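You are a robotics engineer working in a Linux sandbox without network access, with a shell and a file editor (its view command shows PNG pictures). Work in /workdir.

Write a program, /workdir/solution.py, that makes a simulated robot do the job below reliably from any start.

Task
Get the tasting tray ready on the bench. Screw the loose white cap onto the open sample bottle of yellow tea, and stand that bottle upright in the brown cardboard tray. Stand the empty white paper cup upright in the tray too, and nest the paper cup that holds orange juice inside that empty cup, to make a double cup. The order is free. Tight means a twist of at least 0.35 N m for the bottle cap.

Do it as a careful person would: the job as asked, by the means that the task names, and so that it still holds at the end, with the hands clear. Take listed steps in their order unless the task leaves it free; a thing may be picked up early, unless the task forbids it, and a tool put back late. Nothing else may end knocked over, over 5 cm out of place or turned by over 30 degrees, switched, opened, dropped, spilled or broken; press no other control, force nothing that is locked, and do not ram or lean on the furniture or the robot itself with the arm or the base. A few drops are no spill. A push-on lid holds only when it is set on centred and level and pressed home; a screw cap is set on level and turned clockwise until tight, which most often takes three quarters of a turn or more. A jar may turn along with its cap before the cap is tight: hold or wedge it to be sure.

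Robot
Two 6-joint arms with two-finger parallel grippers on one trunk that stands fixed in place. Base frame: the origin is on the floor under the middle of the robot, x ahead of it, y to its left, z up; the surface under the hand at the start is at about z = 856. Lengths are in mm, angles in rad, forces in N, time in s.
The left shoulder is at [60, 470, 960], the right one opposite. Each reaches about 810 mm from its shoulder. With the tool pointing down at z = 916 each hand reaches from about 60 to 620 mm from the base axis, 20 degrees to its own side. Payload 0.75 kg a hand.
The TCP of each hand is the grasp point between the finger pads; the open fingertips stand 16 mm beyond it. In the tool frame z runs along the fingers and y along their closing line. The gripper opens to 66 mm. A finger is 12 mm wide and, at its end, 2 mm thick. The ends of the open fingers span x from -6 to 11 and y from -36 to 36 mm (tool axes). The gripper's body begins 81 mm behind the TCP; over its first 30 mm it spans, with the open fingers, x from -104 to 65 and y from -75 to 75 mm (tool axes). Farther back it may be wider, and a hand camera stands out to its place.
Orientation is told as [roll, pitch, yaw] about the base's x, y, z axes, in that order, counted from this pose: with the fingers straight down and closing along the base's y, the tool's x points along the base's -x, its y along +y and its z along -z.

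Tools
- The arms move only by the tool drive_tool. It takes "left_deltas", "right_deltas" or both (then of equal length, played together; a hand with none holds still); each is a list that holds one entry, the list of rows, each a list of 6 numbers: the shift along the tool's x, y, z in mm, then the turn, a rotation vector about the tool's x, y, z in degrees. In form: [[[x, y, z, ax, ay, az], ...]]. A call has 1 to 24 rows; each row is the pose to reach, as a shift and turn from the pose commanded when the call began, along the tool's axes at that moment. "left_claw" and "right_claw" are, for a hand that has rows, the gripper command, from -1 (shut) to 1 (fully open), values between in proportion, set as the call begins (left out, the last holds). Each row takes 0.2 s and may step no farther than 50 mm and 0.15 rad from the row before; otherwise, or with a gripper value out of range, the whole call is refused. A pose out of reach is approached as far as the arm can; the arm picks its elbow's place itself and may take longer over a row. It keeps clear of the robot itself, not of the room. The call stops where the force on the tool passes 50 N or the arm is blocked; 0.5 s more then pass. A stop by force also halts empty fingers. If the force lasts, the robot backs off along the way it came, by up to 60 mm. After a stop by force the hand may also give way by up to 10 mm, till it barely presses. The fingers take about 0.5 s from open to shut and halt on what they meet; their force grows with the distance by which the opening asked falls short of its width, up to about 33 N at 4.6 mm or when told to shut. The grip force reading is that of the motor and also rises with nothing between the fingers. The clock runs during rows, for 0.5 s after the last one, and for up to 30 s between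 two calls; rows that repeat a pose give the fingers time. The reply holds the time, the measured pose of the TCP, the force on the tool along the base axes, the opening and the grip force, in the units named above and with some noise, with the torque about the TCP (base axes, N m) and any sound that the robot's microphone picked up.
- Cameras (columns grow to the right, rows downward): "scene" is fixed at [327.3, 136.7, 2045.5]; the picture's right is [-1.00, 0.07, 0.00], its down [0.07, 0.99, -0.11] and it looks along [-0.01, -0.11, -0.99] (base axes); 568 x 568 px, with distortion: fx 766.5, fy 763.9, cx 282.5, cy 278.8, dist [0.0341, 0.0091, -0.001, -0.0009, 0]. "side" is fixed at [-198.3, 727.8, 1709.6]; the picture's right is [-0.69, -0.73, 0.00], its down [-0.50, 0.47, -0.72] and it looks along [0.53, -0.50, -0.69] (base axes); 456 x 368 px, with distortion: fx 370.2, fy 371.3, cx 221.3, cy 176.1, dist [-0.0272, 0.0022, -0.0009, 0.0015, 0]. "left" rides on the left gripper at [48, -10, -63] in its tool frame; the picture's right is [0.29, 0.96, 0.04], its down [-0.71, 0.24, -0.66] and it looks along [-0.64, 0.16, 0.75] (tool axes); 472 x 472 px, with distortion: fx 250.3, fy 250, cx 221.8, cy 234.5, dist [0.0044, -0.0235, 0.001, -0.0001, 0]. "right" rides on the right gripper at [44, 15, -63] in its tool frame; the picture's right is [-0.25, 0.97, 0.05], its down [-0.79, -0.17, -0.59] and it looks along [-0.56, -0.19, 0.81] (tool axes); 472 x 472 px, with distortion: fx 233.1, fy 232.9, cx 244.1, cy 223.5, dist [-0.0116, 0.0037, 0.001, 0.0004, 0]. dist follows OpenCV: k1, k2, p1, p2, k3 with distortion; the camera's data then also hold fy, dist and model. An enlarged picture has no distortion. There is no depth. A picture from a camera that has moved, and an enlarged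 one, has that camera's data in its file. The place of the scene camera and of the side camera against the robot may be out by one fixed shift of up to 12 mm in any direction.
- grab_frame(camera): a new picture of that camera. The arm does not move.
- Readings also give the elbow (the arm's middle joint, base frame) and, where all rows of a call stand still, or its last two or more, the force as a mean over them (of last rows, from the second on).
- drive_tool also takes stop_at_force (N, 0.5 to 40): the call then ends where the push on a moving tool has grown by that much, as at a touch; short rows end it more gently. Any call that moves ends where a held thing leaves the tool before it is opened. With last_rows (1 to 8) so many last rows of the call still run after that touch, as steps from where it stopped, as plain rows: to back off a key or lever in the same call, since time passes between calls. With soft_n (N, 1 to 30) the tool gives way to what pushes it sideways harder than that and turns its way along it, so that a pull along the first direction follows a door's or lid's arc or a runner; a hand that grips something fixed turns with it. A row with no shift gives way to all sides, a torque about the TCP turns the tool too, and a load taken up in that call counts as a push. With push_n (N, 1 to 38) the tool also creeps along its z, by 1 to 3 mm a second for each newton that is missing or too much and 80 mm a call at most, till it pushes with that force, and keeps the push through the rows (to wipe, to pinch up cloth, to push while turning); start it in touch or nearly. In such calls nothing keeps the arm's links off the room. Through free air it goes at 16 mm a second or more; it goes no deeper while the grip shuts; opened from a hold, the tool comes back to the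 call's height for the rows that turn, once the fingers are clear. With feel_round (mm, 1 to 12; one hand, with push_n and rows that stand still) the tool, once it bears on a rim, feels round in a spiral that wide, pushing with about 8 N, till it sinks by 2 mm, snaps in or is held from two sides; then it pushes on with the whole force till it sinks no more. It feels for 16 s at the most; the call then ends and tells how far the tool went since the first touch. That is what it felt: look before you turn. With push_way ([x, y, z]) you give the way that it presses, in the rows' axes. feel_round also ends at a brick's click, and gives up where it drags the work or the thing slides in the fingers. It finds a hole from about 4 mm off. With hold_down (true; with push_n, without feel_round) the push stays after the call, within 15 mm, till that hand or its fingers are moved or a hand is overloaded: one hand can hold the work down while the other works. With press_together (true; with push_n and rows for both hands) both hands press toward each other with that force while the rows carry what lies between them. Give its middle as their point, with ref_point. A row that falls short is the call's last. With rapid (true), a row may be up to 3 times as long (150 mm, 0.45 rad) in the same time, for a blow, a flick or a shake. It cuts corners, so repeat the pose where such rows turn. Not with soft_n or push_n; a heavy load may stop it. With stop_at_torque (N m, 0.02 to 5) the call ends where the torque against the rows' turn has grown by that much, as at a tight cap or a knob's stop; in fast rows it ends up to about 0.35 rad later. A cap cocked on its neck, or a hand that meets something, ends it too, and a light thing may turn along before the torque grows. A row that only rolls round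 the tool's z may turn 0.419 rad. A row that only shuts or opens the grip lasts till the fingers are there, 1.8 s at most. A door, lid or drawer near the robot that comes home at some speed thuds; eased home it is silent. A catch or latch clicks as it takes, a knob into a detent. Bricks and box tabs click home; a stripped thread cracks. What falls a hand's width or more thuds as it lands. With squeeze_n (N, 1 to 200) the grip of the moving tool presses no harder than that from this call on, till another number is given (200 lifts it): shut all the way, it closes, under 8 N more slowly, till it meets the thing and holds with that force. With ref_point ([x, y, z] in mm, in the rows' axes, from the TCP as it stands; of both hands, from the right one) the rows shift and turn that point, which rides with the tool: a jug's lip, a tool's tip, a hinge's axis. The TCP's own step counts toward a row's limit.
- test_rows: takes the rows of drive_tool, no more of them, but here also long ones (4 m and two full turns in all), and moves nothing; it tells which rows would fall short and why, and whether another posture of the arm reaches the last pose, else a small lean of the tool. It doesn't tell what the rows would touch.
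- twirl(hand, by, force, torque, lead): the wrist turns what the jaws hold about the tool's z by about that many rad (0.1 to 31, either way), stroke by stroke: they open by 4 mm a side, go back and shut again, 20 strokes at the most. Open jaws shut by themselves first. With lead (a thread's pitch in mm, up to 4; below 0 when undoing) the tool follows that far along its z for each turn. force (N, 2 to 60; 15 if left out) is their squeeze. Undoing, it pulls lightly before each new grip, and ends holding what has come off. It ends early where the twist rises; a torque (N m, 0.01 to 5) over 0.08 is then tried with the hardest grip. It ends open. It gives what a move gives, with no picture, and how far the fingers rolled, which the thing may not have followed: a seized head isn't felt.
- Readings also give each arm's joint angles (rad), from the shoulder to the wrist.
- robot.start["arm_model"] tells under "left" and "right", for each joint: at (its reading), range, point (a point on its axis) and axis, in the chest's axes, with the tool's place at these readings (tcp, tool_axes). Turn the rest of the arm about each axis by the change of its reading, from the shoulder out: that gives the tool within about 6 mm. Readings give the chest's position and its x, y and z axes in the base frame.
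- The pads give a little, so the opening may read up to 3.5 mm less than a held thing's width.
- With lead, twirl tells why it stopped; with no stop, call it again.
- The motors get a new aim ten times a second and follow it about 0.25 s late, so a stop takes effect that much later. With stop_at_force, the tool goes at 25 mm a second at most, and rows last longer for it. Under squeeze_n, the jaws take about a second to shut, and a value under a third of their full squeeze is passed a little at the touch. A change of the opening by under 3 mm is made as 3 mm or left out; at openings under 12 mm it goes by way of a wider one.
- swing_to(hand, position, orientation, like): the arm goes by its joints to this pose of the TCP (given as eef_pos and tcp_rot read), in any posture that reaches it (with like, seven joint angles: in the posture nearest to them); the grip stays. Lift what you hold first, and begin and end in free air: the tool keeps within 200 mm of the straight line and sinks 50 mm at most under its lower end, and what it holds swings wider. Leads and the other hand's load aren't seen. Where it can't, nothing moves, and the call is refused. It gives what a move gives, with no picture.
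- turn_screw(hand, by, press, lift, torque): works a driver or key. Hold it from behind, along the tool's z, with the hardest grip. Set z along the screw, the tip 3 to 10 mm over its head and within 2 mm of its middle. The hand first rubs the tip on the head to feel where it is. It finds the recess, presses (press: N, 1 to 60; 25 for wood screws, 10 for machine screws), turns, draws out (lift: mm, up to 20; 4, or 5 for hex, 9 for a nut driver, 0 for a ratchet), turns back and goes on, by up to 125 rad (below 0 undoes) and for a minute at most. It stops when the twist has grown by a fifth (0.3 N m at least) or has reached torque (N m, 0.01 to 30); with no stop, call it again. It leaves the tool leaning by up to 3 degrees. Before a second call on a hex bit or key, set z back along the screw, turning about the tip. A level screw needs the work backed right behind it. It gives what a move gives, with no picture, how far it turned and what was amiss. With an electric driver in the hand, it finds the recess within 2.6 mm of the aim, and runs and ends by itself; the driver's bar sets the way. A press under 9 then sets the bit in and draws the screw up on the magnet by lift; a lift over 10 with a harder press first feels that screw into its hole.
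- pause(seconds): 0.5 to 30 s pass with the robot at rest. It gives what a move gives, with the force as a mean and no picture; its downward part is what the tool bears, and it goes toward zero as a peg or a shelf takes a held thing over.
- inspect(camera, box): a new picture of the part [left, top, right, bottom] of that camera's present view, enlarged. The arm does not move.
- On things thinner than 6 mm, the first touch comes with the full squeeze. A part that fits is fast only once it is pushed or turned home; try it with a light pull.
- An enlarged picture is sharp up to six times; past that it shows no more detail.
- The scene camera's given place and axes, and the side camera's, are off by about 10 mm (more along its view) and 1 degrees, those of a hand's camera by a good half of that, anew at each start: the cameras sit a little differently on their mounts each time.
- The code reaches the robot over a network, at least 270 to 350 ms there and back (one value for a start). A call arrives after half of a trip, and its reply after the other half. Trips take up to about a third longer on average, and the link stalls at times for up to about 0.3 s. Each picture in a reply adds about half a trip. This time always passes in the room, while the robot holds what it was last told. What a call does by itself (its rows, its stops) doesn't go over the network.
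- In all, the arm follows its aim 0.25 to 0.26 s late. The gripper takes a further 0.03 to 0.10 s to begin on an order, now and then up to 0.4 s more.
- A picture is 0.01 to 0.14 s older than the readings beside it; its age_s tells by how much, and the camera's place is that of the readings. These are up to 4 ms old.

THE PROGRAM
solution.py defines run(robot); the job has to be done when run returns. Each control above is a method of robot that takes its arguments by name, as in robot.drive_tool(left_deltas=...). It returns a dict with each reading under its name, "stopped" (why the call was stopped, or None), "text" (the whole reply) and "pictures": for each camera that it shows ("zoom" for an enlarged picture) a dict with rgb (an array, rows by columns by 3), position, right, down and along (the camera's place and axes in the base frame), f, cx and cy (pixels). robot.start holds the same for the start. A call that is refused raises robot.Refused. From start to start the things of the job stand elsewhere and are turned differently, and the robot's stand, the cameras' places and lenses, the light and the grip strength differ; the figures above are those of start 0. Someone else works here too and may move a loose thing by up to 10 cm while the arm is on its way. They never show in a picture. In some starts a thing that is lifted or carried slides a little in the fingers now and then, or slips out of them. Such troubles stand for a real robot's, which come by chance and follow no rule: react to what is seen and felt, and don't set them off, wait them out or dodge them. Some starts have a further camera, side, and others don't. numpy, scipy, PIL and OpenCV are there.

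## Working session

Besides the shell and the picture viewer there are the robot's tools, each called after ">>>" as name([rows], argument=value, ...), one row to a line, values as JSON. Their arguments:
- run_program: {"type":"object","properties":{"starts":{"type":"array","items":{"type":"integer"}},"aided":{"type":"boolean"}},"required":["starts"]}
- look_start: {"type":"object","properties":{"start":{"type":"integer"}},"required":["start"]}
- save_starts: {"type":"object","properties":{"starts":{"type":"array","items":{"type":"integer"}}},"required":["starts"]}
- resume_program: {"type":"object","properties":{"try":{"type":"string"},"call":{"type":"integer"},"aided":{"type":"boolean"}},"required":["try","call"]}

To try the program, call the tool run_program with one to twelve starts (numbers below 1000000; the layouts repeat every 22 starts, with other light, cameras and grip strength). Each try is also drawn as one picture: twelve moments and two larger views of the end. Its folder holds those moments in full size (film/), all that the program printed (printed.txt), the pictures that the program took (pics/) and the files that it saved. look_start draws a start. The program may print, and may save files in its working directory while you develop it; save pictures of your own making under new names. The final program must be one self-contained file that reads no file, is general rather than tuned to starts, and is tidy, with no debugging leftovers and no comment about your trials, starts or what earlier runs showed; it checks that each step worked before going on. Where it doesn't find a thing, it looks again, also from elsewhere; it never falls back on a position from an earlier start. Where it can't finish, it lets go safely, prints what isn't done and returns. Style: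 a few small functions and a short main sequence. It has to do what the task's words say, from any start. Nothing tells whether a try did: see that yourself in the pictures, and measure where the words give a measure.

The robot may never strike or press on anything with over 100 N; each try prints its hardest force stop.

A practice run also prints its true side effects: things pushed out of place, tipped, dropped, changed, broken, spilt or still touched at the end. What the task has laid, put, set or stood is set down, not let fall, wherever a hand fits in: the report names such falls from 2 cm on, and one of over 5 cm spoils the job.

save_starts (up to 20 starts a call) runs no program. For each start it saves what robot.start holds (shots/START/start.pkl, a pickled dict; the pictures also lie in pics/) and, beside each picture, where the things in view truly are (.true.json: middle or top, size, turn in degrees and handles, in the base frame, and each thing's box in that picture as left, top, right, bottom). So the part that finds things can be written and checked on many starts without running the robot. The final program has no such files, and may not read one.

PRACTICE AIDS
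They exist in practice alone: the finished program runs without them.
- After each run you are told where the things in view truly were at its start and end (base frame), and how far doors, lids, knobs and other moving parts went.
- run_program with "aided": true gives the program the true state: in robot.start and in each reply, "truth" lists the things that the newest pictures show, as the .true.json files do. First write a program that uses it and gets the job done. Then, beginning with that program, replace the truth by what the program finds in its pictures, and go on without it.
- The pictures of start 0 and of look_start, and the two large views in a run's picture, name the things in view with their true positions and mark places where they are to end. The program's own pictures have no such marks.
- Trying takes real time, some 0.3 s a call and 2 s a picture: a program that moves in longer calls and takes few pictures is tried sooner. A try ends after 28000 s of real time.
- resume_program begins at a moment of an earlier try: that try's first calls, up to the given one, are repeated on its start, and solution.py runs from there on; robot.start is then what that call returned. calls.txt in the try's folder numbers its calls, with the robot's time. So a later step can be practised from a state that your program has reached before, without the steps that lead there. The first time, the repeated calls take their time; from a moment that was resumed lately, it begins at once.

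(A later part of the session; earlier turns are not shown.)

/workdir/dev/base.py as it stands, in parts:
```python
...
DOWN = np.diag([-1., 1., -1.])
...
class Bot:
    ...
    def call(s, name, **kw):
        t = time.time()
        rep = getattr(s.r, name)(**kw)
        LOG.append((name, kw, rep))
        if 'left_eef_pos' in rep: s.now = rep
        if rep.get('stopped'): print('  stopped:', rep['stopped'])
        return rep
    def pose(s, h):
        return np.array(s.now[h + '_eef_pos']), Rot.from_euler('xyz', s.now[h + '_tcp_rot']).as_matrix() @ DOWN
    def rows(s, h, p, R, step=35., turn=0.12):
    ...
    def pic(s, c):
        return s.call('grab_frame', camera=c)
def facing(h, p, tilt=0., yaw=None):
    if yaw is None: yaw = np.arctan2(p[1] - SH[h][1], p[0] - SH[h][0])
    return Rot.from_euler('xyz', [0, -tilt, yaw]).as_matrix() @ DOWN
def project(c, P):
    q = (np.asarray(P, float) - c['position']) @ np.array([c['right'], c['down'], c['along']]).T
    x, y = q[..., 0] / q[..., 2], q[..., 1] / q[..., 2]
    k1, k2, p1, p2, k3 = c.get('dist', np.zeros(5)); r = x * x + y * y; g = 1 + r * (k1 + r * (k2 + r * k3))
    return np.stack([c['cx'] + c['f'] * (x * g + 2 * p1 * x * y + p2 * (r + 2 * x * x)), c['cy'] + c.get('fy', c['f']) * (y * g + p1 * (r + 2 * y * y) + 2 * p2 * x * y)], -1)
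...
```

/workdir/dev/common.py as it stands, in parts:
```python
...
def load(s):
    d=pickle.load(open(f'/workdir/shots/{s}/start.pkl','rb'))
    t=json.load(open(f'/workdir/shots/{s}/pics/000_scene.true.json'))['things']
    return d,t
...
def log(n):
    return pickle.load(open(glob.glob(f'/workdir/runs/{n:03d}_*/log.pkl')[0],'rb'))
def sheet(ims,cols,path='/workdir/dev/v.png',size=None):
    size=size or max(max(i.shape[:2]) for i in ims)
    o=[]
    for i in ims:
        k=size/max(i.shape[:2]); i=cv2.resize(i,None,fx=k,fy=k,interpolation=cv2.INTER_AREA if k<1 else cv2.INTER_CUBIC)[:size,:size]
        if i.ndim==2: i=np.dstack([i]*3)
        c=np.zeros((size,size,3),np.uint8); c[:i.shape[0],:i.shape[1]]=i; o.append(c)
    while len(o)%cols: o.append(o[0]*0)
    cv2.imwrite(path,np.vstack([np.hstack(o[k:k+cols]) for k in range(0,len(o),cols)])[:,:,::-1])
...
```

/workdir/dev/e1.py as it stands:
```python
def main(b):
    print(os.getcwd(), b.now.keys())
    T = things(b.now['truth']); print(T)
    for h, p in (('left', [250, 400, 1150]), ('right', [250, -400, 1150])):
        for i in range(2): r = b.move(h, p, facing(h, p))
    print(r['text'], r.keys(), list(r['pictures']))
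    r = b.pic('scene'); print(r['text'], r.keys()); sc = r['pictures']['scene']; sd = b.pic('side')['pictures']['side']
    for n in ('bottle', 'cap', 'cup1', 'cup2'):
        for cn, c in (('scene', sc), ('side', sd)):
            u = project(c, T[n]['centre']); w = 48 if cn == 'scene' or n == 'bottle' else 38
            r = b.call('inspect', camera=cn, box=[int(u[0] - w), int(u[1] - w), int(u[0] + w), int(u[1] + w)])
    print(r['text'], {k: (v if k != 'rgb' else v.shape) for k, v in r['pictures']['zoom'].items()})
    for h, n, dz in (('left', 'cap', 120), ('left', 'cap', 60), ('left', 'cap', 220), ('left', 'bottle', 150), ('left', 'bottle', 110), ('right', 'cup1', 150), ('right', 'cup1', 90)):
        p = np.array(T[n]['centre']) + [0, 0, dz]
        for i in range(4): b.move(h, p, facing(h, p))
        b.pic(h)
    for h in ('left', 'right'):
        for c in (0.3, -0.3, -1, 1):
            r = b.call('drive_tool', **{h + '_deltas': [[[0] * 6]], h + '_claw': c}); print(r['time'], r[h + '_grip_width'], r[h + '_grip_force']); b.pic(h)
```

```bash
cd /workdir; cat > dev/sfm.py <<'E'
import sys; sys.path.insert(0,'/workdir/dev')
from common import *
import scipy.sparse as sp
from scipy.sparse.csgraph import connected_components
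def axes(c):
    M=np.array([c['right'],c['down'],c['along']]).T; u,s,v=np.linalg.svd(M); return u@v
def rays(c,uv):
    K=np.array([[c['f'],0,c['cx']],[0,c.get('fy',c['f']),c['cy']],[0,0,1]])
    n=cv2.undistortPoints(np.asarray(uv,float).reshape(-1,1,2),K,np.array(c.get('dist',np.zeros(5)))).reshape(-1,2)
    d=np.c_[n,np.ones(len(n))]; return d/np.linalg.norm(d,axis=1,keepdims=True)
def skew(v):
    z=0*v[:,0]; return np.stack([np.c_[z,-v[:,2],v[:,1]],np.c_[v[:,2],z,-v[:,0]],np.c_[-v[:,1],v[:,0],z]],1)
def views(L):
    V=[]; now=L[0][2]
    for n,k,r in L:
        if 'left_eef_pos' in r: now=r
        if n=='grab_frame' and k['camera'] in('left','right'):
            h=k['camera']; V.append(dict(h=h,c=r['pictures'][h],q=np.array(now[h+'_joint angles']),p=np.array(now[h+'_eef_pos']),R=Rot.from_euler('xyz',now[h+'_tcp_rot']).as_matrix()@DOWN,truth=r.get('truth')))
    return V
def sfm(V):
    sift=cv2.SIFT_create(2500,contrastThreshold=0.02)
    masks={}
    for h in('left','right'):
        g=np.percentile([v['c']['rgb'].max(2) for v in V if v['h']==h],70,axis=0)
        masks[h]=cv2.erode((g>70).astype(np.uint8),np.ones((9,9)))
    off=[0]
    for v in V:
        kp,de=sift.detectAndCompute(cv2.cvtColor(v['c']['rgb'],cv2.COLOR_RGB2GRAY),masks[v['h']])
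        v['d']=rays(v['c'],np.array([k.pt for k in kp])-0.25); v['de']=np.sqrt(de/de.sum(1,keepdims=True)); off.append(off[-1]+len(kp))
    Rs=np.array([axes(v['c']) for v in V]); Ps=np.array([v['c']['position'] for v in V])
    E=[]
    for i in range(len(V)):
        for j in range(i):
            S=V[i]['de']@V[j]['de'].T; a=S.argmax(1); b=S.argmax(0); s2=np.partition(S,-2,axis=1)[:,-2:]
            ii=np.where((b[a]==np.arange(len(a)))&((1-s2[:,1])<0.6*(1-s2[:,0])))[0]; jj=a[ii]
            di=V[i]['d'][ii]@Rs[i].T; dj=V[j]['d'][jj]@Rs[j].T; t=Ps[i]-Ps[j]
            n=np.cross(t,di); n/=np.linalg.norm(n,axis=1,keepdims=True); ok=np.abs((n*dj).sum(1))<0.1
            ii,jj=ii[ok],jj[ok]
            if len(ii)<15: continue
            A=V[i]['d'][ii];B=V[j]['d'][jj]
            _,m=cv2.findEssentialMat(A[:,:2]/A[:,2:],B[:,:2]/B[:,2:],np.eye(3),cv2.RANSAC,0.999,0.003)
            if m is None or m.sum()<12: continue
            m=m.ravel()>0; E.append(np.c_[ii[m]+off[i],jj[m]+off[j]])
    E=np.vstack(E); N=off[-1]
    _,lab=connected_components(sp.coo_matrix((np.ones(len(E)),(E[:,0],E[:,1])),(N,N)),directed=False)
    cam=np.repeat(np.arange(len(V)),np.diff(off)); D=np.vstack([v['d'] for v in V])
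    cnt=np.bincount(lab); un=np.bincount(np.unique(np.c_[lab,cam],axis=0)[:,0]); ok=(cnt[lab]>=3)&(un[lab]==cnt[lab])
    cam,D=cam[ok],D[ok]; _,pt=np.unique(lab[ok],return_inverse=True); M=pt.max()+1
    d=np.einsum('nij,nj->ni',Rs[cam],D); A=np.eye(3)-d[:,:,None]*d[:,None,:]
    H=np.zeros((M,3,3)); g=np.zeros((M,3)); np.add.at(H,pt,A+1e-3*np.eye(3)); np.add.at(g,pt,np.einsum('nij,nj->ni',A,Ps[cam])+1e-3*(Ps[cam]+700*d))
    X=np.linalg.solve(H,g[...,None])[...,0]
    R0,P0=Rs.copy(),Ps.copy(); n=len(V)
    for it in range(60):
        sc=max(0.0015,0.05*0.85**it)
        w=X[pt]-Ps[cam]; l=np.linalg.norm(w,axis=1); u=w/l[:,None]; d=np.einsum('nij,nj->ni',Rs[cam],D)
        r=u-d; e=np.linalg.norm(r,axis=1); wt=1/np.sqrt(1+(e/sc)**2)/0.002*(l>60)
        if it>40: wt*=e<0.008
        JX=(np.eye(3)-u[:,:,None]*u[:,None,:])/l[:,None,None]*wt[:,None,None]; JC=np.concatenate([-JX,skew(d)*wt[:,None,None]],2); r=r*wt[:,None]
        U=np.zeros((n,6,6)); np.add.at(U,cam,JC.transpose(0,2,1)@JC); pr=np.array([1/30]*3+[1/0.15]*3)**2; U+=np.diag(pr)
        Vv=np.zeros((M,3,3)); np.add.at(Vv,pt,JX.transpose(0,2,1)@JX); Vv+=np.eye(3)*1e-3
        gc=np.zeros((n,6)); np.add.at(gc,cam,np.einsum('nij,ni->nj',JC,r)); gc+=pr*np.c_[Ps-P0,Rot.from_matrix(Rs@R0.transpose(0,2,1)).as_rotvec()]
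        gx=np.zeros((M,3)); np.add.at(gx,pt,np.einsum('nij,ni->nj',JX,r))
        W=np.zeros((n,M,6,3)); W[cam,pt]=JC.transpose(0,2,1)@JX; Vi=np.linalg.inv(Vv)
        Y=(W@Vi[None]).transpose(0,2,1,3).reshape(6*n,3*M); Wf=W.transpose(0,2,1,3).reshape(6*n,3*M)
        S=sp.block_diag(list(U)).toarray()-Y@Wf.T
        dc=-np.linalg.solve(S,gc.ravel()-Y@gx.ravel()); dx=-np.einsum('nij,nj->ni',Vi,gx+(Wf.T@dc).reshape(M,3)); dc=dc.reshape(n,6)
        Ps=Ps+dc[:,:3]; Rs=Rot.from_rotvec(dc[:,3:]).as_matrix()@Rs; X=X+dx
    good=e<0.005
    print('tracks',M,'obs',len(e),'good',good.mean(),'med',np.median(e))
    for i,v in enumerate(V): v.update(Rt=Rs[i],Pt=Ps[i],Rn=R0[i],Pn=P0[i],n=int(good[cam==i].sum())); v.pop('de')
    return X
if __name__=='__main__':
    for f in sys.argv[1:]:
        L=pickle.load(open(f+'/log.pkl','rb')); V=views(L); X=sfm(V)
        pickle.dump((V,X,L[0][2]),open(f+'/sfm.pkl','wb'))
E
time python3 dev/sfm.py runs/004_start*; python3 - <<'E'
import sys; sys.path.insert(0,'dev')
from common import *
np.set_printoptions(suppress=True,precision=1,linewidth=200)
V,X,S=pickle.load(open('runs/004_start2/sfm.pkl','rb'))
for v in V[::2]:
    print(v['h'],v['n'],v['q'][[0,1,3,4,5,6]],v['Pt']-v['Pn'],np.degrees(v['R'].T@Rot.from_matrix(v['Rt']@v['Rn'].T).as_rotvec()))
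E
```

```text
tracks 3038 obs 16873 good 0.8076809103301132 med 0.0010397368551800902
tracks 2975 obs 16649 good 0.8284581656555949 med 0.0010767533779799962
tracks 2739 obs 15463 good 0.8299812455539028 med 0.0011617806364453153
tracks 2816 obs 16519 good 0.80882620013318 med 0.0011313220482999159
left 51 [ 0.5 -0.   1.5 -0.   1.7  1. ] [ -9.5 -50.9   1.6] [0.  1.5 1. ]
left 85 [0.5 0.2 1.2 0.1 1.8 0.1] [ -6.  -57.6  -9.5] [1.3 0.5 1.1]
left 124 [ 0.8 -0.1  1.5 -0.   1.8  1. ] [ 11.9 -43.4 -10. ] [0.3 1.4 1.2]
left 137 [ 0.9 -0.   1.3  0.1  1.7  0.8] [ 17.9 -31.9 -12.2] [0.6 1.4 1. ]
left 77 [ 0.9  0.4  0.9 -0.1  1.9  1.1] [  0.1 -16.7   2.7] [-0.   1.5  1.3]
left 167 [ 0.6  0.   1.4 -0.1  1.6  0.3] [ -3.4 -52.7  -7.8] [1.3 0.7 0.7]
left 299 [ 0.9  0.3  0.9 -0.4  1.6  0.8] [-11.3 -24.8  -8. ] [0.7 1.3 0.6]
left 197 [ 0.7 -0.3  1.7 -0.4  1.4  0.9] [  2.9 -55.9  -5. ] [0.4 1.4 0.4]
left 130 [ 0.8 -0.4  1.9 -0.5  1.4  1.2] [  2.8 -53.6   2.1] [-0.   1.5  0.4]
left 331 [ 1.   0.1  1.4 -0.2  0.9  0.1] [  0.7 -21.4   5.7] [ 1.3  0.2 -0.6]
left 303 [ 0.9  0.1  1.5 -0.6  1.   0.8] [ -8.9 -29.8   5.7] [ 0.6  1.1 -0.4]
left 359 [ 1.   0.3  1.4 -0.2  0.5  0.2] [-12.  -10.8  14.8] [ 0.8  0.2 -1.1]
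left 314 [ 1.  -0.   1.7 -1.3  1.1  1.5] [-15.9 -30.8  -2.2] [-0.4  1.  -0.5]
left 359 [ 1.2  0.1  1.8 -1.6  0.5  1.8] [10.1 -7.2 17.1] [-0.6 -0.  -1.3]
left 243 [ 1.2  0.5  1.3 -2.5  0.2  2.5] [ 0.6 15.2 24.4] [-0.6 -1.1 -1.5]
right 107 [1.1 0.5 0.7 0.  1.9 0.9] [ 5.5  3.3 -5.2] [-1.5 -1.2  0.8]
right 182 [0.9 0.3 1.  0.  1.8 0.4] [ -2.4  24.2 -11.2] [-0.9 -1.8  0.8]
right 167 [0.9 0.3 0.9 0.  1.9 0.1] [-10.   26.6 -12.5] [-0.4 -2.   0.7]
right 179 [0.9 0.3 1.  0.1 1.9 0.1] [ -6.1  30.4 -15.7] [-0.3 -1.9  0.8]
right 154 [ 0.9  0.2  1.3 -0.   1.7  0.1] [-4.7 33.  -2.8] [-0.2 -1.9  0.7]
right 273 [ 0.6 -0.3  1.7  0.1  1.4  0.1] [-2.  55.6 -7.7] [-0.  -2.1  0.6]
right 174 [ 0.8 -0.2  1.6 -0.5  1.5  1.3] [-3.5 39.8 -8.3] [-1.4 -1.   0.7]
right 207 [ 1.   0.2  1.3 -0.5  1.5  1.3] [-6.4 16.5  0.8] [-1.4 -0.8  0.7]
right 174 [ 0.5 -0.1  1.4 -0.2  1.3  0.3] [-26.2  55.6  -6.1] [-0.  -1.7  0.6]
right 220 [ 0.7 -0.7  2.  -0.3  1.1  0.7] [ 3.  58.4 -3.6] [-0.6 -1.8  0.5]
right 267 [ 1.   0.3  1.1 -0.1  0.9  0.2] [-14.9   1.6   5.1] [-0.1 -1.9  0.5]
right 274 [ 0.5 -0.5  2.2  0.3  0.4 -0.3] [-16.2  53.    9.6] [ 1.  -1.8  0.1]
right 357 [ 1.1 -0.   1.7 -1.2  0.6  1.3] [-20.2  10.5   1.3] [-1.2 -0.8  0.2]
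right 347 [ 0.9 -0.2  1.9 -0.   0.1  0. ] [-18.7  19.7   6.1] [ 0.2 -2.   0.1]
right 277 [ 0.8  0.2  1.7 -3.   0.2  3. ] [-39.2   2.9  12. ] [0.2 1.5 0.1]
real	1m44.821s
user	3m20.880s
sys	0m1.365s
```

```bash
cd /workdir; cat > dev/fitmodel.py <<'E'
import sys; sys.path.insert(0,'/workdir/dev')
from common import *
from scipy.optimize import least_squares
np.set_printoptions(suppress=True,precision=2,linewidth=200)
J=[0,1,3,4,5,6]
def fk(m,q):
    n=len(q); R=np.tile(np.eye(3),(n,1,1)); t=np.zeros((n,3)); A=[];P=[]
    for k,j in enumerate(J):
        a=np.array(m['axis'][j]); a/=np.linalg.norm(a); p=np.array(m['point'][j])
        A.append(R@a); P.append(R@p+t+[0,0,960])
        r=Rot.from_rotvec(a*(q[:,k]-m['at'][j])[:,None]).as_matrix()
        t=t+np.einsum('nij,nj->ni',R,p-r@p); R=R@r
    return R@np.array(m['tcp'])+t+[0,0,960], R@np.array(m['tool_axes']).T, np.stack(A,1), np.stack(P,1)
def torque(m,q):
    p,R,A,P=fk(m,q)
    ms=[(1,(P[:,1]+P[:,2])/2,0.9),(2,(P[:,2]+P[:,4])/2,0.8),(5,p-130*R[:,:,2]-10*R[:,:,0],0.7)]
    tau=np.zeros((len(q),6))
    for last,c,mass in ms:
        for k in range(last+1): tau[:,k]+=(np.cross(c-P[:,k],[0,0,-9.81*mass])*A[:,k]).sum(1)/1000
    return tau
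if __name__=='__main__':
  for f in sys.argv[1:]:
    V,X,S=pickle.load(open(f+'/sfm.pkl','rb')); D={}
    for h in('left','right'):
        v=[x for x in V if x['h']==h and x['n']>40]
        D[h]=dict(m=S['arm_model'][h],q=np.array([x['q'][J] for x in v]),**{k:np.array([x[k] for x in v]) for k in('p','R','Rt','Pt','Rn','Pn','n')})
    def res(x,show=False):
        G=Rot.from_rotvec(np.radians(x[:3])).as_matrix(); o=[x[:7]/100]
        for i,h in enumerate(D):
            d=D[h]; y=x[7+24*i:31+24*i]; tau=torque(d['m'],d['q'])
            dq=np.radians(y[:6]+y[6:12]*tau+y[12:18]*np.tanh(tau/0.05))
            p0,R0,_,_=fk(d['m'],d['q']); p1,R1,_,_=fk(d['m'],d['q']+dq)
            E=R1@R0.transpose(0,2,1); Rt=E@d['R']
            Pc=d['p']+p1-p0+np.einsum('nij,nj->ni',E,d['Pn']-d['p'])+Rt@y[18:21]
            Rc=Rot.from_rotvec(Rt@np.radians(y[21:24])).as_matrix()@E@d['Rn']
            ep=(d['Pt']-[350,0,1100])@G.T*(1+x[6]/100)+[350,0,1100]+x[3:6]-Pc
            er=np.degrees(Rot.from_matrix(G@d['Rt']@Rc.transpose(0,2,1)).as_rotvec())
            o+=[ep.ravel()/1.0,er.ravel()/0.1,y[:6]/2,y[6:12]/2,y[12:18]/1,y[18:21]/5,y[21:]/0.6]
            if show:
                print(h,'fk err',np.abs(p0-d['p']).max(),'off',y[:6],'k',y[6:12],'bl',y[12:18],'mount',y[18:],'\n    res',np.median(np.abs(ep),0),np.median(np.abs(er),0),'tcp err',(p1-p0).mean(0),(p1-p0).std(0))
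        return np.concatenate(o)
    r=least_squares(res,np.zeros(55)); r=least_squares(res,r.x,loss='soft_l1'); print(f,r.x[:7]); res(r.x,True)
E
python3 dev/fitmodel.py runs/004_start*
```

```text
runs/004_start2 [ 0.05 -0.46  1.29 23.35 16.73 -1.38 23.7 ]
left fk err 0.7476381094957105 off [-0.9  -0.58  0.28  1.5   0.75 -0.42] k [-0.    0.   -0.04 -0.4   0.06  0.02] bl [ 0.   -0.14  0.07  0.02 -0.03  0.11] mount [-8.8   7.86 -2.58 -0.32 -0.39 -0.  ] 
    res [0.35 0.26 0.24] [0.02 0.03 0.02] tcp err [0.71 5.93 2.7 ] [4.59 2.05 1.6 ]
right fk err 0.6771277065195136 off [ 0.69 -0.55  0.27 -0.38 -1.7   0.11] k [-0.    0.01 -0.01 -0.16  0.01 -0.  ] bl [ 0.   -0.13  0.07  0.01 -0.02 -0.02] mount [-8.96  3.59 -1.14 -0.14 -0.2  -0.06] 
    res [0.36 0.47 0.47] [0.03 0.03 0.04] tcp err [-2.53  4.68  4.73] [3.56 1.53 2.19]
runs/004_start3 [-0.03 -0.22 -0.51 12.6   1.96 -3.91 20.21]
left fk err 0.9551640550153024 off [ 0.57  0.24 -0.7  -1.04  0.87 -0.25] k [ 0.   -0.    0.1   0.19  0.01 -0.02] bl [ 0.    0.06 -0.17 -0.02 -0.   -0.12] mount [-5.11  3.4  -1.28 -0.14  0.45  0.02] 
    res [0.27 0.51 0.3 ] [0.03 0.03 0.03] tcp err [-1.47 -0.71  1.4 ] [1.18 1.32 1.48]
right fk err 0.8795883381312706 off [ 0.38  0.1  -0.05 -1.45  0.84  1.15] k [ 0.    0.01 -0.01 -0.29 -0.01 -0.01] bl [ 0.    0.03 -0.01  0.04 -0.03 -0.04] mount [ 4.35  4.65 -5.88  0.   -0.16  0.06] 
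    res [0.31 0.31 0.33] [0.01 0.02 0.02] tcp err [-0.27 -1.69 -0.43] [0.89 1.9  1.53]
runs/004_start7 [ -0.29  -0.08   2.41  27.07  15.72 -11.35  29.29]
left fk err 1.253222536434123 off [-1.62 -0.41  0.17  2.83  0.96  0.8 ] k [ 0.    0.   -0.09  0.18  0.2  -0.  ] bl [-0.   -0.1   0.04 -0.01 -0.01 -0.02] mount [-0.5   2.08  4.02 -0.19  0.01 -0.13] 
    res [0.44 0.42 0.38] [0.03 0.03 0.04] tcp err [3.05 7.13 1.91] [7.21 3.51 2.55]
right fk err 0.8350519140067263 off [ 1.19 -0.37 -0.17 -0.72 -3.11  1.38] k [-0.    0.02  0.08 -0.52 -0.18  0.01] bl [ 0.   -0.09 -0.04  0.01 -0.02  0.03] mount [ 0.8  -1.84 -1.61  0.   -0.54  0.17] 
    res [0.43 0.31 0.34] [0.04 0.02 0.04] tcp err [-2.23 10.57  5.92] [6.8  2.96 4.18]
runs/004_start8 [-0.21 -1.    0.76 12.35  2.52 -5.13 14.25]
left fk err 0.7725810632362027 off [ 0.44 -0.06 -0.26 -1.17 -0.39  0.64] k [ 0.    0.    0.07  0.05  0.03 -0.03] bl [ 0.   -0.02 -0.07 -0.01 -0.02 -0.15] mount [ 3.03 -0.57 -4.13  0.17 -0.27 -0.04] 
    res [0.22 0.38 0.38] [0.02 0.03 0.03] tcp err [-0.25 -1.45  2.31] [2.56 1.23 1.13]
right fk err 0.7133076572995378 off [ 0.23 -0.19  0.22 -0.7  -0.69 -2.05] k [-0.    0.01  0.    0.06 -0.    0.  ] bl [-0.   -0.05  0.06 -0.01 -0.    0.01] mount [-2.    0.69  5.74 -0.75  0.17 -0.14] 
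    res [0.29 0.33 0.37] [0.03 0.02 0.02] tcp err [-0.03  0.72  0.68] [1.7  0.75 0.97]
```

```bash
cd /workdir; sed 's#y\[6:12\]/2,y\[12:18\]/1#y[6:12]/.0002,y[12:18]/.0001#' dev/fitmodel.py > /tmp/f2.py; python3 /tmp/f2.py runs/004_start* | sed 's/k \[.*\] mount/mount/'; python3 - <<'E'
import sys; sys.path.insert(0,'dev')
from common import *
V,X,S=pickle.load(open('runs/004_start7/sfm.pkl','rb'))
sheet([v['c']['rgb'] for v in V[2::4]],5,size=360)
print([v['n'] for v in V])
E
```

```text
runs/004_start2 [ 0.05 -0.46  1.29 23.51 16.83 -1.63 23.68]
left fk err 0.7476381094957105 off [-0.92 -0.68  0.25  1.49  0.76 -0.44] mount [-8.96  7.79 -2.53 -0.29 -0.45 -0.  ] 
    res [0.35 0.29 0.27] [0.02 0.03 0.02] tcp err [0.78 6.14 2.32] [4.68 2.05 1.7 ]
right fk err 0.6771277065195136 off [ 0.68 -0.58  0.27 -0.37 -1.71  0.1 ] mount [-8.99  3.58 -1.08 -0.15 -0.23 -0.06] 
    res [0.35 0.48 0.54] [0.03 0.03 0.04] tcp err [-2.39  4.8   4.47] [3.58 1.52 2.16]
runs/004_start3 [-0.03 -0.2  -0.5  12.54  2.01 -3.89 20.2 ]
left fk err 0.9551640550153024 off [ 0.56  0.29 -0.54 -1.03  0.87 -0.24] mount [-4.99  3.4  -1.35 -0.15  0.48  0.03] 
    res [0.28 0.48 0.3 ] [0.04 0.03 0.03] tcp err [-1.43 -0.73  1.47] [1.16 1.33 1.5 ]
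right fk err 0.8795883381312706 off [ 0.38  0.17 -0.11 -1.44  0.84  1.14] mount [ 4.26  4.64 -5.9  -0.   -0.18  0.05] 
    res [0.33 0.28 0.32] [0.02 0.03 0.03] tcp err [-0.33 -1.65 -0.52] [0.88 1.9  1.51]
runs/004_start7 [ -0.26  -0.05   2.43  27.1   15.8  -11.61  29.27]
left fk err 1.253222536434123 off [-1.61 -0.49 -0.08  2.84  0.97  0.84] mount [-0.49  2.19  4.05 -0.21  0.05 -0.13] 
    res [0.43 0.46 0.45] [0.03 0.03 0.03] tcp err [3.04 7.03 1.78] [7.19 3.51 2.56]
right fk err 0.8350519140067263 off [ 1.18 -0.34  0.08 -0.7  -3.12  1.35] mount [ 0.66 -1.84 -1.6  -0.04 -0.63  0.17] 
    res [0.44 0.38 0.36] [0.04 0.04 0.04] tcp err [-2.21 10.58  5.39] [6.77 2.94 4.1 ]
runs/004_start8 [-0.22 -0.98  0.77 12.35  2.54 -5.13 14.23]
left fk err 0.7725810632362027 off [ 0.43 -0.06 -0.11 -1.15 -0.39  0.64] mount [ 3.08 -0.57 -4.19  0.18 -0.26 -0.04] 
    res [0.22 0.35 0.36] [0.03 0.03 0.04] tcp err [-0.18 -1.47  2.32] [2.54 1.25 1.17]
right fk err 0.7133076572995378 off [ 0.23 -0.2   0.29 -0.69 -0.69 -2.05] mount [-2.06  0.65  5.68 -0.76  0.17 -0.14] 
    res [0.3  0.34 0.39] [0.02 0.03 0.03] tcp err [-0.03  0.79  0.59] [1.69 0.74 0.96]
[62, 88, 94, 69, 127, 119, 133, 103, 97, 184, 201, 204, 261, 218, 138, 249, 67, 179, 346, 367, 299, 400, 353, 370, 324, 438, 442, 430, 291, 421, 105, 110, 145, 70, 148, 70, 140, 94, 118, 202, 204, 190, 175, 164, 206, 223, 159, 189, 216, 311, 184, 293, 257, 225, 326, 220, 282, 359, 217, 158]
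```

View /workdir/dev/v.png

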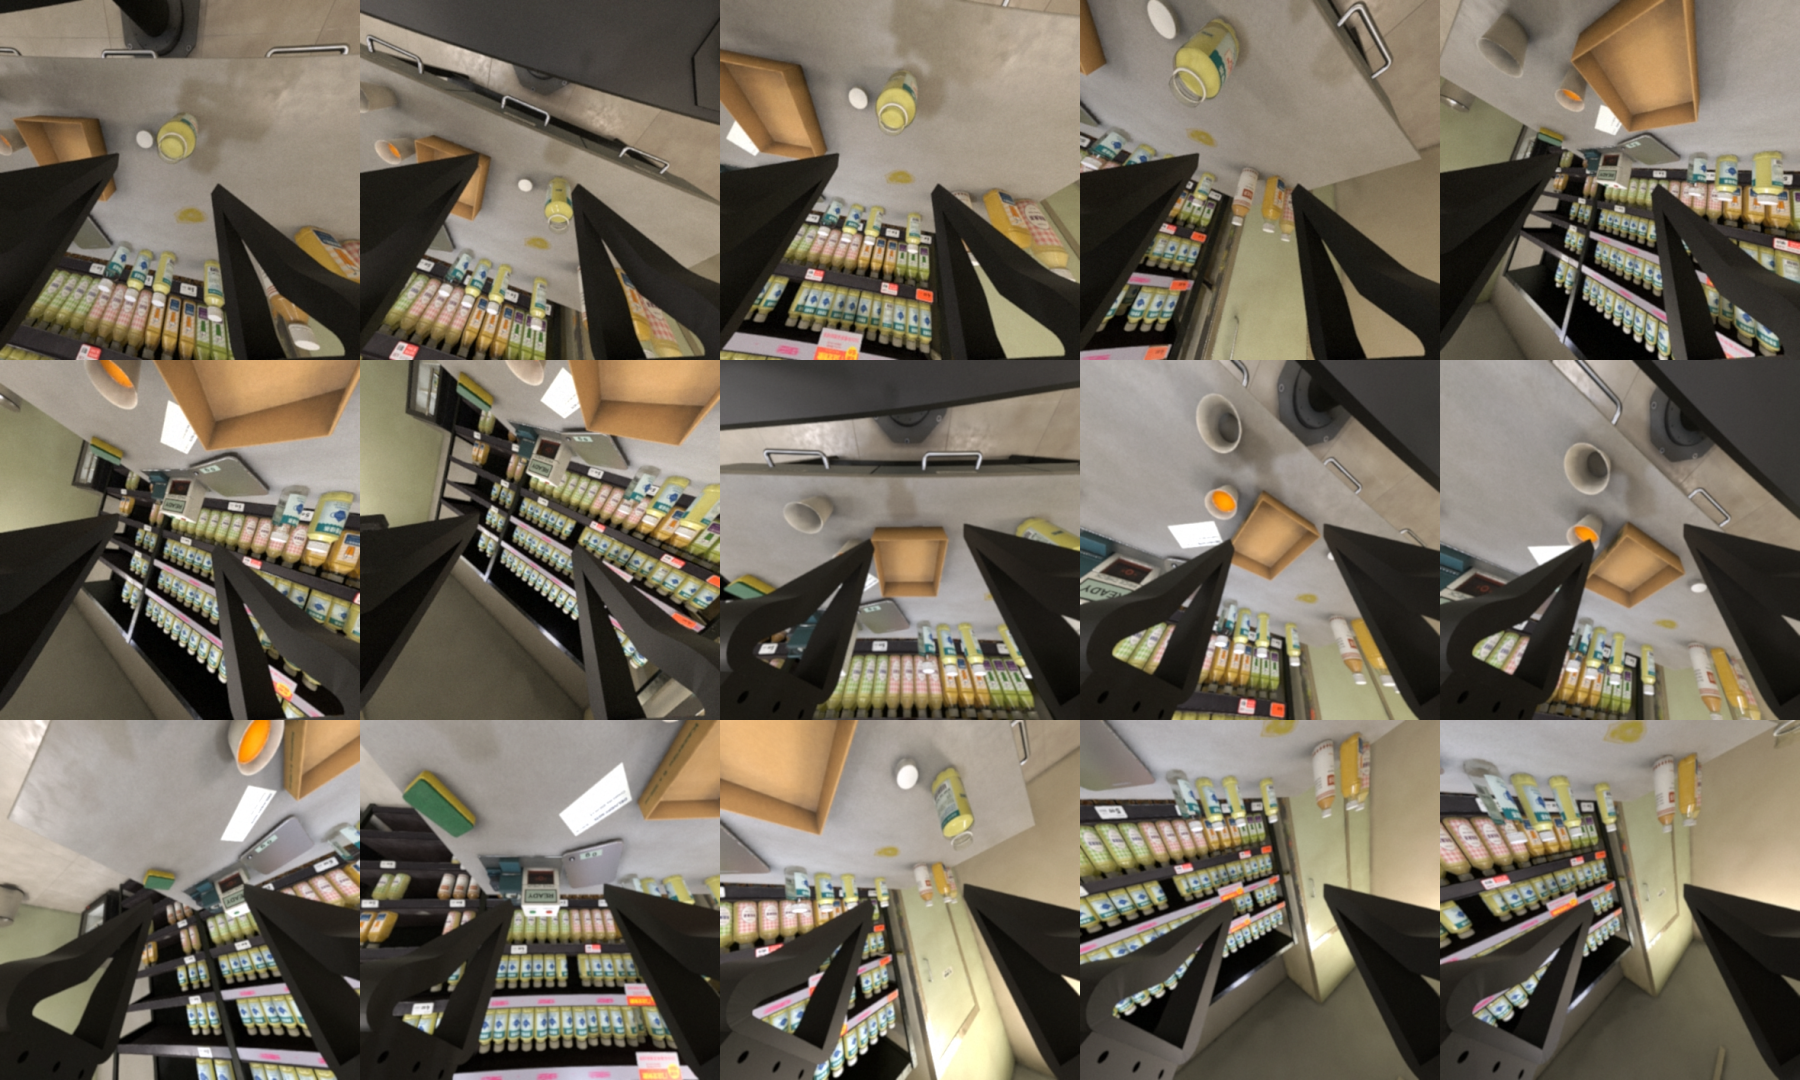

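```bash
cd /workdir; cat > dev/e3.py <<'E'
def main(b):
    np.set_printoptions(suppress=True, precision=1, linewidth=200)
    h = 'left'; p = np.array([350., 180, 1090]); R = facing(h, p)
    r = b.call('swing_to', hand=h, position=p.tolist(), orientation=Rot.from_matrix(R @ DOWN).as_euler('xyz').tolist())
    print(r['text'][:100], r['time'])
    cmd = p.copy(); out = open('steps.txt', 'w')
    def show(tag):
        p1, R1 = b.pose(h)
        print(tag, b.now['time'], 'cmd', cmd - p, 'pos', p1 - p, 'rot', np.degrees(Rot.from_matrix(R1 @ R.T).as_rotvec()), (np.array(b.now[h + '_joint angles']) * 1000).astype(int), 'F', b.now[h + '_force'], file=out)
    def step(d, n=1):
        nonlocal cmd
        cmd = cmd + d
        b.call('drive_tool', left_deltas=[[[*(R.T @ d * (k + 1) / n), 0, 0, 0] for k in range(n)]]); show('step')
    show('swing')
    for i in range(2): b.call('pause', seconds=1); show('pause')
    for i in range(3): step(np.zeros(3))
    for ax in (np.array([0, 0, -1.]), R[:, 1], -R[:, 0]):
        for s in [1] * 8 + [-1] * 8: step(ax * s)
        print(file=out)
    for i in range(3):
        step(np.array([0, 0, -30.]), 4); step(np.array([0, 0, 30.]), 4)
    for i in range(2):
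        step(np.array([0, 0, -30.]), 15); step(np.array([0, 0, 30.]), 15)
    for i in range(2): b.call('pause', seconds=3); show('pause')
    out.close()
E
cat dev/base.py dev/e3.py > solution.py
```

```text
(no output)
```

>>> run_program(starts=[3], aided=true)

```text
start 3: the program ran to its end; ended at 90 s after 66 calls; force stops 0; side effects: none; picture: runs/005_start3/film.png
truly, at the start (base frame, mm): tea sample bottle middle [511.0, 227.0, 925.0], turned 16.0 degrees; delivery tray top [455.0, 46.0, 856.0], turned 11.0 degrees; paper tasting cup middle [409.0, -107.0, 885.0], turned -34.0 degrees; paper tasting cup middle [518.0, -176.0, 885.0], turned -97.0 degrees; bottle cap middle [332.0, 213.0, 860.0], turned -141.0 degrees; cardboard delivery tray middle [455.0, 46.0, 880.0], turned 11.0 degrees; stationery drawer middle [367.0, 183.0, 726.0], slid to 0.0 (shut 0.0, open 330.0); delivery card middle [597.0, -79.0, 852.0], turned -73.0 degrees; spares drawer middle [403.0, -209.0, 726.0], slid to 0.0 (shut 0.0, open 330.0)
truly, at the end (base frame, mm): tea sample bottle middle [511.0, 227.0, 925.0], turned 16.0 degrees; delivery tray top [455.0, 46.0, 856.0], turned 11.0 degrees; paper tasting cup middle [409.0, -107.0, 885.0], turned -34.0 degrees; paper tasting cup middle [518.0, -176.0, 885.0], turned -97.0 degrees; bottle cap middle [332.0, 213.0, 860.0], turned -141.0 degrees; cardboard delivery tray middle [455.0, 46.0, 880.0], turned 11.0 degrees; stationery drawer middle [367.0, 183.0, 726.0], slid to 0.0 (shut 0.0, open 330.0); delivery card middle [597.0, -79.0, 852.0], turned -73.0 degrees; spares drawer middle [403.0, -209.0, 726.0], slid to 0.0 (shut 0.0, open 330.0); bottle cap middle [776.0, 280.0, 994.0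], turned -56.0 degrees
truly, parts that move: stationery drawer slides from 0 (shut) to 330 (open) mm: 0 at the start, 0 to 0 on the way, 0 at the end; spares drawer slides from 0 (shut) to 330 (open) mm: 0 at the start, 0 to 0 on the way, 0 at the end
time: 1.5
left_eef_pos: [347.3, 181.4, 1084.5]
left_tcp_rot: [0.0, 0.023, -0.78]
left_force: [-11.4, 1.5
```

```bash
cd /workdir; cat runs/005*/steps.txt
```

```text
swing 1.5 cmd [0. 0. 0.] pos [-2.7  1.4 -5.5] rot [0.9 0.9 0.3] [ 789  188    0 1248    0 1730    7] F [-11.4, 10.6, -7.1]
pause 3.3 cmd [0. 0. 0.] pos [-2.6  1.4 -5.5] rot [0.9 0.9 0.2] [ 789  188    0 1246    0 1730    5] F [-11.5, 11.5, -7.8]
pause 5.1 cmd [0. 0. 0.] pos [-2.6  1.4 -5.5] rot [0.9 0.9 0.2] [ 789  188    0 1246    0 1730    5] F [-11.5, 10.8, -7.1]
step 6.1 cmd [0. 0. 0.] pos [-2.6  1.4 -5.5] rot [0.9 0.9 0.2] [ 789  188    0 1246    0 1730    5] F [-10.5, 10.3, -7.6]
step 7.2 cmd [0. 0. 0.] pos [-2.6  1.4 -5.5] rot [0.9 0.9 0.2] [ 789  188    0 1246    0 1730    5] F [-12.0, 10.1, -7.1]
step 8.2 cmd [0. 0. 0.] pos [-2.6  1.4 -5.5] rot [0.9 0.9 0.2] [ 787  188    0 1246    0 1730    5] F [-11.5, 9.6, -6.6]
step 9.2 cmd [ 0.  0. -1.] pos [-2.4  1.2 -5.6] rot [0.8 0.9 0.2] [ 789  188    0 1246    0 1728    5] F [-9.4, 10.0, -6.3]
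step 10.2 cmd [ 0.  0. -2.] pos [-1.6  0.4 -5.8] rot [0.7 0.7 0.2] [ 789  188    0 1246    0 1724    5] F [-4.9, 4.6, 0.2]
step 11.2 cmd [ 0.  0. -3.] pos [-1.3 -0.3 -6. ] rot [0.6 0.6 0.2] [ 789  188    0 1246    0 1719    5] F [-3.0, 2.8, 2.1]
step 12.2 cmd [ 0.  0. -4.] pos [-0.5 -0.7 -5.9] rot [0.4 0.4 0.2] [ 787  188    0 1246    0 1716    5] F [-0.2, -2.4, 6.6]
step 13.2 cmd [ 0.  0. -5.] pos [-0.5 -0.7 -5.9] rot [0.4 0.4 0.2] [ 787  188    0 1246    0 1716    5] F [0.6, -1.3, 6.0]
step 14.2 cmd [ 0.  0. -6.] pos [-0.3 -1.  -8.2] rot [0.4 0.4 0.2] [ 787  188    0 1255    0 1709    5] F [2.5, -3.3, 6.7]
step 15.3 cmd [ 0.  0. -7.] pos [-0.4 -0.9 -9.6] rot [0.4 0.4 0.2] [ 787  188    0 1260    0 1703    5] F [1.7, -4.0, 7.1]
step 16.3 cmd [ 0.  0. -8.] pos [ -0.5  -0.9 -10.5] rot [0.4 0.4 0.2] [ 787  188    0 1262    0 1702    5] F [3.1, -3.9, 7.0]
step 17.3 cmd [ 0.  0. -7.] pos [ -0.6  -0.9 -10.6] rot [0.4 0.4 0.2] [ 787  188    0 1262    0 1702    5] F [-0.4, -1.7, 6.3]
step 18.3 cmd [ 0.  0. -6.] pos [ -0.5  -0.9 -10.6] rot [0.4 0.4 0.2] [ 787  188    0 1262    0 1702    5] F [-5.9, 5.7, -5.5]
step 19.3 cmd [ 0.  0. -5.] pos [ -0.7  -0.7 -10.5] rot [0.5 0.5 0.2] [ 787  188    0 1262    0 1703    5] F [-4.7, 3.8, -3.6]
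step 20.3 cmd [ 0.  0. -4.] pos [ -1.   -0.2 -10.1] rot [0.6 0.6 0.2] [ 787  188    0 1262    0 1707    5] F [-11.9, 10.2, -9.6]
step 21.3 cmd [ 0.  0. -3.] pos [-1.1 -0.2 -8.3] rot [0.6 0.6 0.2] [ 787  188    0 1255    0 1712    5] F [-11.8, 10.6, -9.4]
step 22.4 cmd [ 0.  0. -2.] pos [-0.8 -0.5 -6.9] rot [0.5 0.5 0.2] [ 787  190    0 1250    0 1716    5] F [-11.8, 11.4, -9.9]
step 23.4 cmd [ 0.  0. -1.] pos [-0.4  0.1 -6.8] rot [0.6 0.6 0.2] [ 787  190    0 1250    0 1717    3] F [-11.2, 9.9, -9.3]
step 24.4 cmd [0. 0. 0.] pos [-0.7  0.4 -6.3] rot [0.6 0.6 0.2] [ 787  190    0 1248    0 1721    3] F [-12.2, 10.4, -11.2]

step 25.4 cmd [0.7 0.7 0. ] pos [-0.4  0.5 -5.2] rot [0.6 0.6 0.2] [ 785  190    0 1243    0 1723    3] F [-6.9, 5.9, -5.1]
step 26.4 cmd [1.4 1.4 0. ] pos [ 0.2  1.  -5.5] rot [0.6 0.6 0.2] [ 784  190    0 1243    0 1723    2] F [-11.7, 10.8, -8.7]
step 27.4 cmd [2.1 2.1 0. ] pos [ 0.7  1.5 -5.5] rot [0.6 0.6 0.2] [ 782  190    0 1243    0 1723    0] F [-5.6, 3.0, -2.7]
step 28.4 cmd [2.8 2.8 0. ] pos [ 1.4  2.2 -5.4] rot [0.6 0.6 0.2] [ 780  190    0 1243    0 1723   -2] F [-9.2, 8.4, -7.1]
step 29.4 cmd [3.5 3.5 0. ] pos [ 1.9  2.7 -5.5] rot [0.6 0.6 0.2] [ 778  190    0 1243    0 1723   -5] F [-8.8, 7.7, -7.9]
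step 30.4 cmd [4.2 4.2 0. ] pos [ 3.2  4.3 -5.5] rot [0.6 0.6 0.2] [ 773  190    0 1243    0 1723   -9] F [-7.3, 5.9, -3.6]
step 31.4 cmd [4.9 4.9 0. ] pos [ 3.8  4.9 -5.3] rot [0.6 0.6 0.2] [ 770  190    0 1243    0 1723  -12] F [-5.0, 4.8, -3.2]
step 32.5 cmd [5.7 5.7 0. ] pos [ 4.3  5.4 -5.4] rot [0.6 0.6 0.2] [ 768  190    0 1243    0 1723  -14] F [-10.7, 10.2, -8.9]
step 33.5 cmd [4.9 4.9 0. ] pos [ 4.3  5.4 -5.4] rot [0.6 0.6 0.2] [ 768  190    0 1243    0 1723  -14] F [-7.2, 8.0, -5.6]
step 34.5 cmd [4.2 4.2 0. ] pos [ 3.9  5.  -5.4] rot [0.6 0.6 0.2] [ 770  190    0 1243    0 1723  -12] F [-5.0, 6.2, -4.6]
step 35.5 cmd [3.5 3.5 0. ] pos [ 3.9  5.  -5.4] rot [0.6 0.6 0.2] [ 770  190    0 1243    0 1723  -12] F [-5.4, 6.5, -3.0]
step 36.5 cmd [2.8 2.8 0. ] pos [ 3.6  4.6 -5.4] rot [0.6 0.6 0.2] [ 771  190    0 1243    0 1723  -12] F [-5.4, 7.0, -3.1]
step 37.5 cmd [2.1 2.1 0. ] pos [ 2.8  3.9 -5.6] rot [0.6 0.6 0.2] [ 773  190    0 1243    0 1723   -9] F [-5.9, 6.6, -3.6]
step 38.7 cmd [1.4 1.4 0. ] pos [ 2.2  3.5 -5.6] rot [0.6 0.6 0.2] [ 777  190    0 1243    0 1723   -7] F [-10.2, 11.0, -9.0]
step 39.7 cmd [0.7 0.7 0. ] pos [ 1.2  1.9 -5.4] rot [0.6 0.6 0.2] [ 780  190    0 1243    0 1723   -2] F [-10.2, 11.0, -9.4]
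step 40.7 cmd [0. 0. 0.] pos [ 0.5  1.2 -5.5] rot [0.6 0.6 0.2] [ 782  190    0 1243    0 1723    0] F [-9.2, 11.2, -9.3]

step 41.7 cmd [ 0.7 -0.7  0. ] pos [ 0.8  1.  -5.9] rot [0.6 0.6 0.2] [ 782  192    0 1243    0 1723    0] F [-12.2, 13.1, -9.2]
step 42.8 cmd [ 1.4 -1.4  0. ] pos [ 1.4  0.6 -5.3] rot [0.5 0.5 0.2] [ 782  194    0 1239    0 1723    0] F [-11.4, 12.6, -10.3]
step 43.8 cmd [ 2.1 -2.1  0. ] pos [ 1.8  0.2 -5.8] rot [0.6 0.6 0.2] [ 782  195    0 1237    0 1723    0] F [-10.6, 12.9, -9.2]
step 44.8 cmd [ 2.8 -2.8  0. ] pos [ 2.1 -0.4 -5.7] rot [0.6 0.6 0.2] [ 782  199    0 1232    0 1726    0] F [-11.5, 12.4, -10.4]
step 45.8 cmd [ 3.5 -3.5  0. ] pos [ 3.4 -1.8 -5.4] rot [0.6 0.6 0.2] [ 784  206    0 1222    0 1728    0] F [-10.4, 13.0, -11.3]
step 46.8 cmd [ 4.2 -4.2  0. ] pos [ 4.  -2.4 -5.9] rot [0.6 0.6 0.2] [ 784  209    0 1218    0 1728    0] F [-11.6, 13.3, -9.4]
step 47.8 cmd [ 4.9 -4.9  0. ] pos [ 5.  -3.8 -5.6] rot [0.6 0.6 0.2] [ 784  216    0 1208    0 1731    0] F [-11.6, 13.4, -10.6]
step 48.8 cmd [ 5.7 -5.7  0. ] pos [ 5.5 -4.3 -5.4] rot [0.6 0.6 0.2] [ 784  218    0 1203    0 1733    0] F [-11.9, 12.0, -10.7]
step 49.8 cmd [ 4.9 -4.9  0. ] pos [ 5.5 -4.3 -5.3] rot [0.6 0.6 0.2] [ 784  220    0 1203    0 1735    0] F [-0.8, 2.3, 1.0]
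step 50.9 cmd [ 4.2 -4.2  0. ] pos [ 5.5 -4.3 -5.3] rot [0.6 0.6 0.2] [ 784  220    0 1203    0 1735    0] F [-1.1, 1.7, -0.2]
step 51.9 cmd [ 3.5 -3.5  0. ] pos [ 5.5 -4.3 -5.3] rot [0.6 0.6 0.2] [ 784  220    0 1203    0 1735    0] F [5.3, -3.9, 6.3]
step 52.9 cmd [ 2.8 -2.8  0. ] pos [ 5.1 -3.8 -6.8] rot [0.7 0.7 0.2] [ 784  220    0 1208    0 1735    0] F [6.3, -6.4, 7.9]
step 53.9 cmd [ 2.1 -2.1  0. ] pos [ 4.5 -3.1 -9.2] rot [1.  1.  0.2] [ 784  220    0 1216    0 1731    0] F [8.4, -8.6, 7.7]
step 55.0 cmd [ 1.4 -1.4  0. ] pos [  4.3  -2.9 -10.1] rot [1.1 1.1 0.2] [ 784  220    0 1218    0 1731    0] F [9.7, -8.3, 7.6]
step 56.0 cmd [ 0.7 -0.7  0. ] pos [  3.5  -2.4 -11.9] rot [1.3 1.3 0.2] [ 784  220    0 1225    0 1731    0] F [12.0, -10.3, 8.3]
step 57.0 cmd [0. 0. 0.] pos [  3.   -1.9 -12.9] rot [1.5 1.5 0.2] [ 784  220    0 1229    0 1731    0] F [12.2, -11.9, 8.9]

step 58.6 cmd [  0.   0. -30.] pos [  2.6  -1.9 -44.8] rot [1.7 1.7 0.2] [ 785  213    0 1344    0 1627    2] F [14.7, -13.5, 5.9]
step 60.2 cmd [0. 0. 0.] pos [  2.2  -1.6 -13.6] rot [1.3 1.3 0.2] [ 785  213    0 1239    0 1723    2] F [-5.6, 4.7, -8.7]
step 61.8 cmd [  0.   0. -30.] pos [  2.7  -2.  -43.6] rot [1.6 1.6 0.2] [ 785  213    0 1340    0 1628    2] F [13.6, -13.0, 7.1]
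step 63.4 cmd [0. 0. 0.] pos [  2.2  -1.7 -14.7] rot [1.3 1.3 0.2] [ 785  213    0 1243    0 1721    2] F [-4.3, 4.1, -9.3]
step 65.0 cmd [  0.   0. -30.] pos [  2.1  -1.5 -44.7] rot [1.7 1.7 0.2] [ 785  211    0 1347    0 1625    2] F [14.2, -12.8, 7.3]
step 66.6 cmd [0. 0. 0.] pos [  1.7  -1.1 -13.8] rot [1.3 1.3 0.2] [ 785  211    0 1244    0 1721    2] F [-4.7, 5.2, -9.8]
step 70.5 cmd [  0.   0. -30.] pos [  2.3  -1.6 -44.4] rot [1.6 1.6 0.2] [ 785  211    0 1346    0 1625    2] F [13.8, -12.4, 6.2]
step 74.3 cmd [0. 0. 0.] pos [  1.8  -1.3 -14.2] rot [1.3 1.3 0.2] [ 785  209    0 1246    0 1719    2] F [-3.9, 6.1, -8.6]
step 78.1 cmd [  0.   0. -30.] pos [  2.1  -1.5 -43.6] rot [1.5 1.5 0.2] [ 785  209    0 1344    0 1627    2] F [13.5, -13.6, 7.0]
step 81.9 cmd [0. 0. 0.] pos [  1.9  -1.1 -13.8] rot [1.3 1.3 0.2] [ 785  209    0 1244    0 1721    2] F [-5.0, 4.5, -8.4]
pause 85.7 cmd [0. 0. 0.] pos [  1.9  -1.1 -13.7] rot [1.3 1.3 0.2] [ 785  209    0 1244    0 1721    2] F [-4.0, 4.3, -9.2]
pause 89.5 cmd [0. 0. 0.] pos [  1.9  -1.1 -13.7] rot [1.3 1.3 0.2] [ 785  209    0 1244    0 1721    2] F [-5.0, 5.0, -9.4]
```

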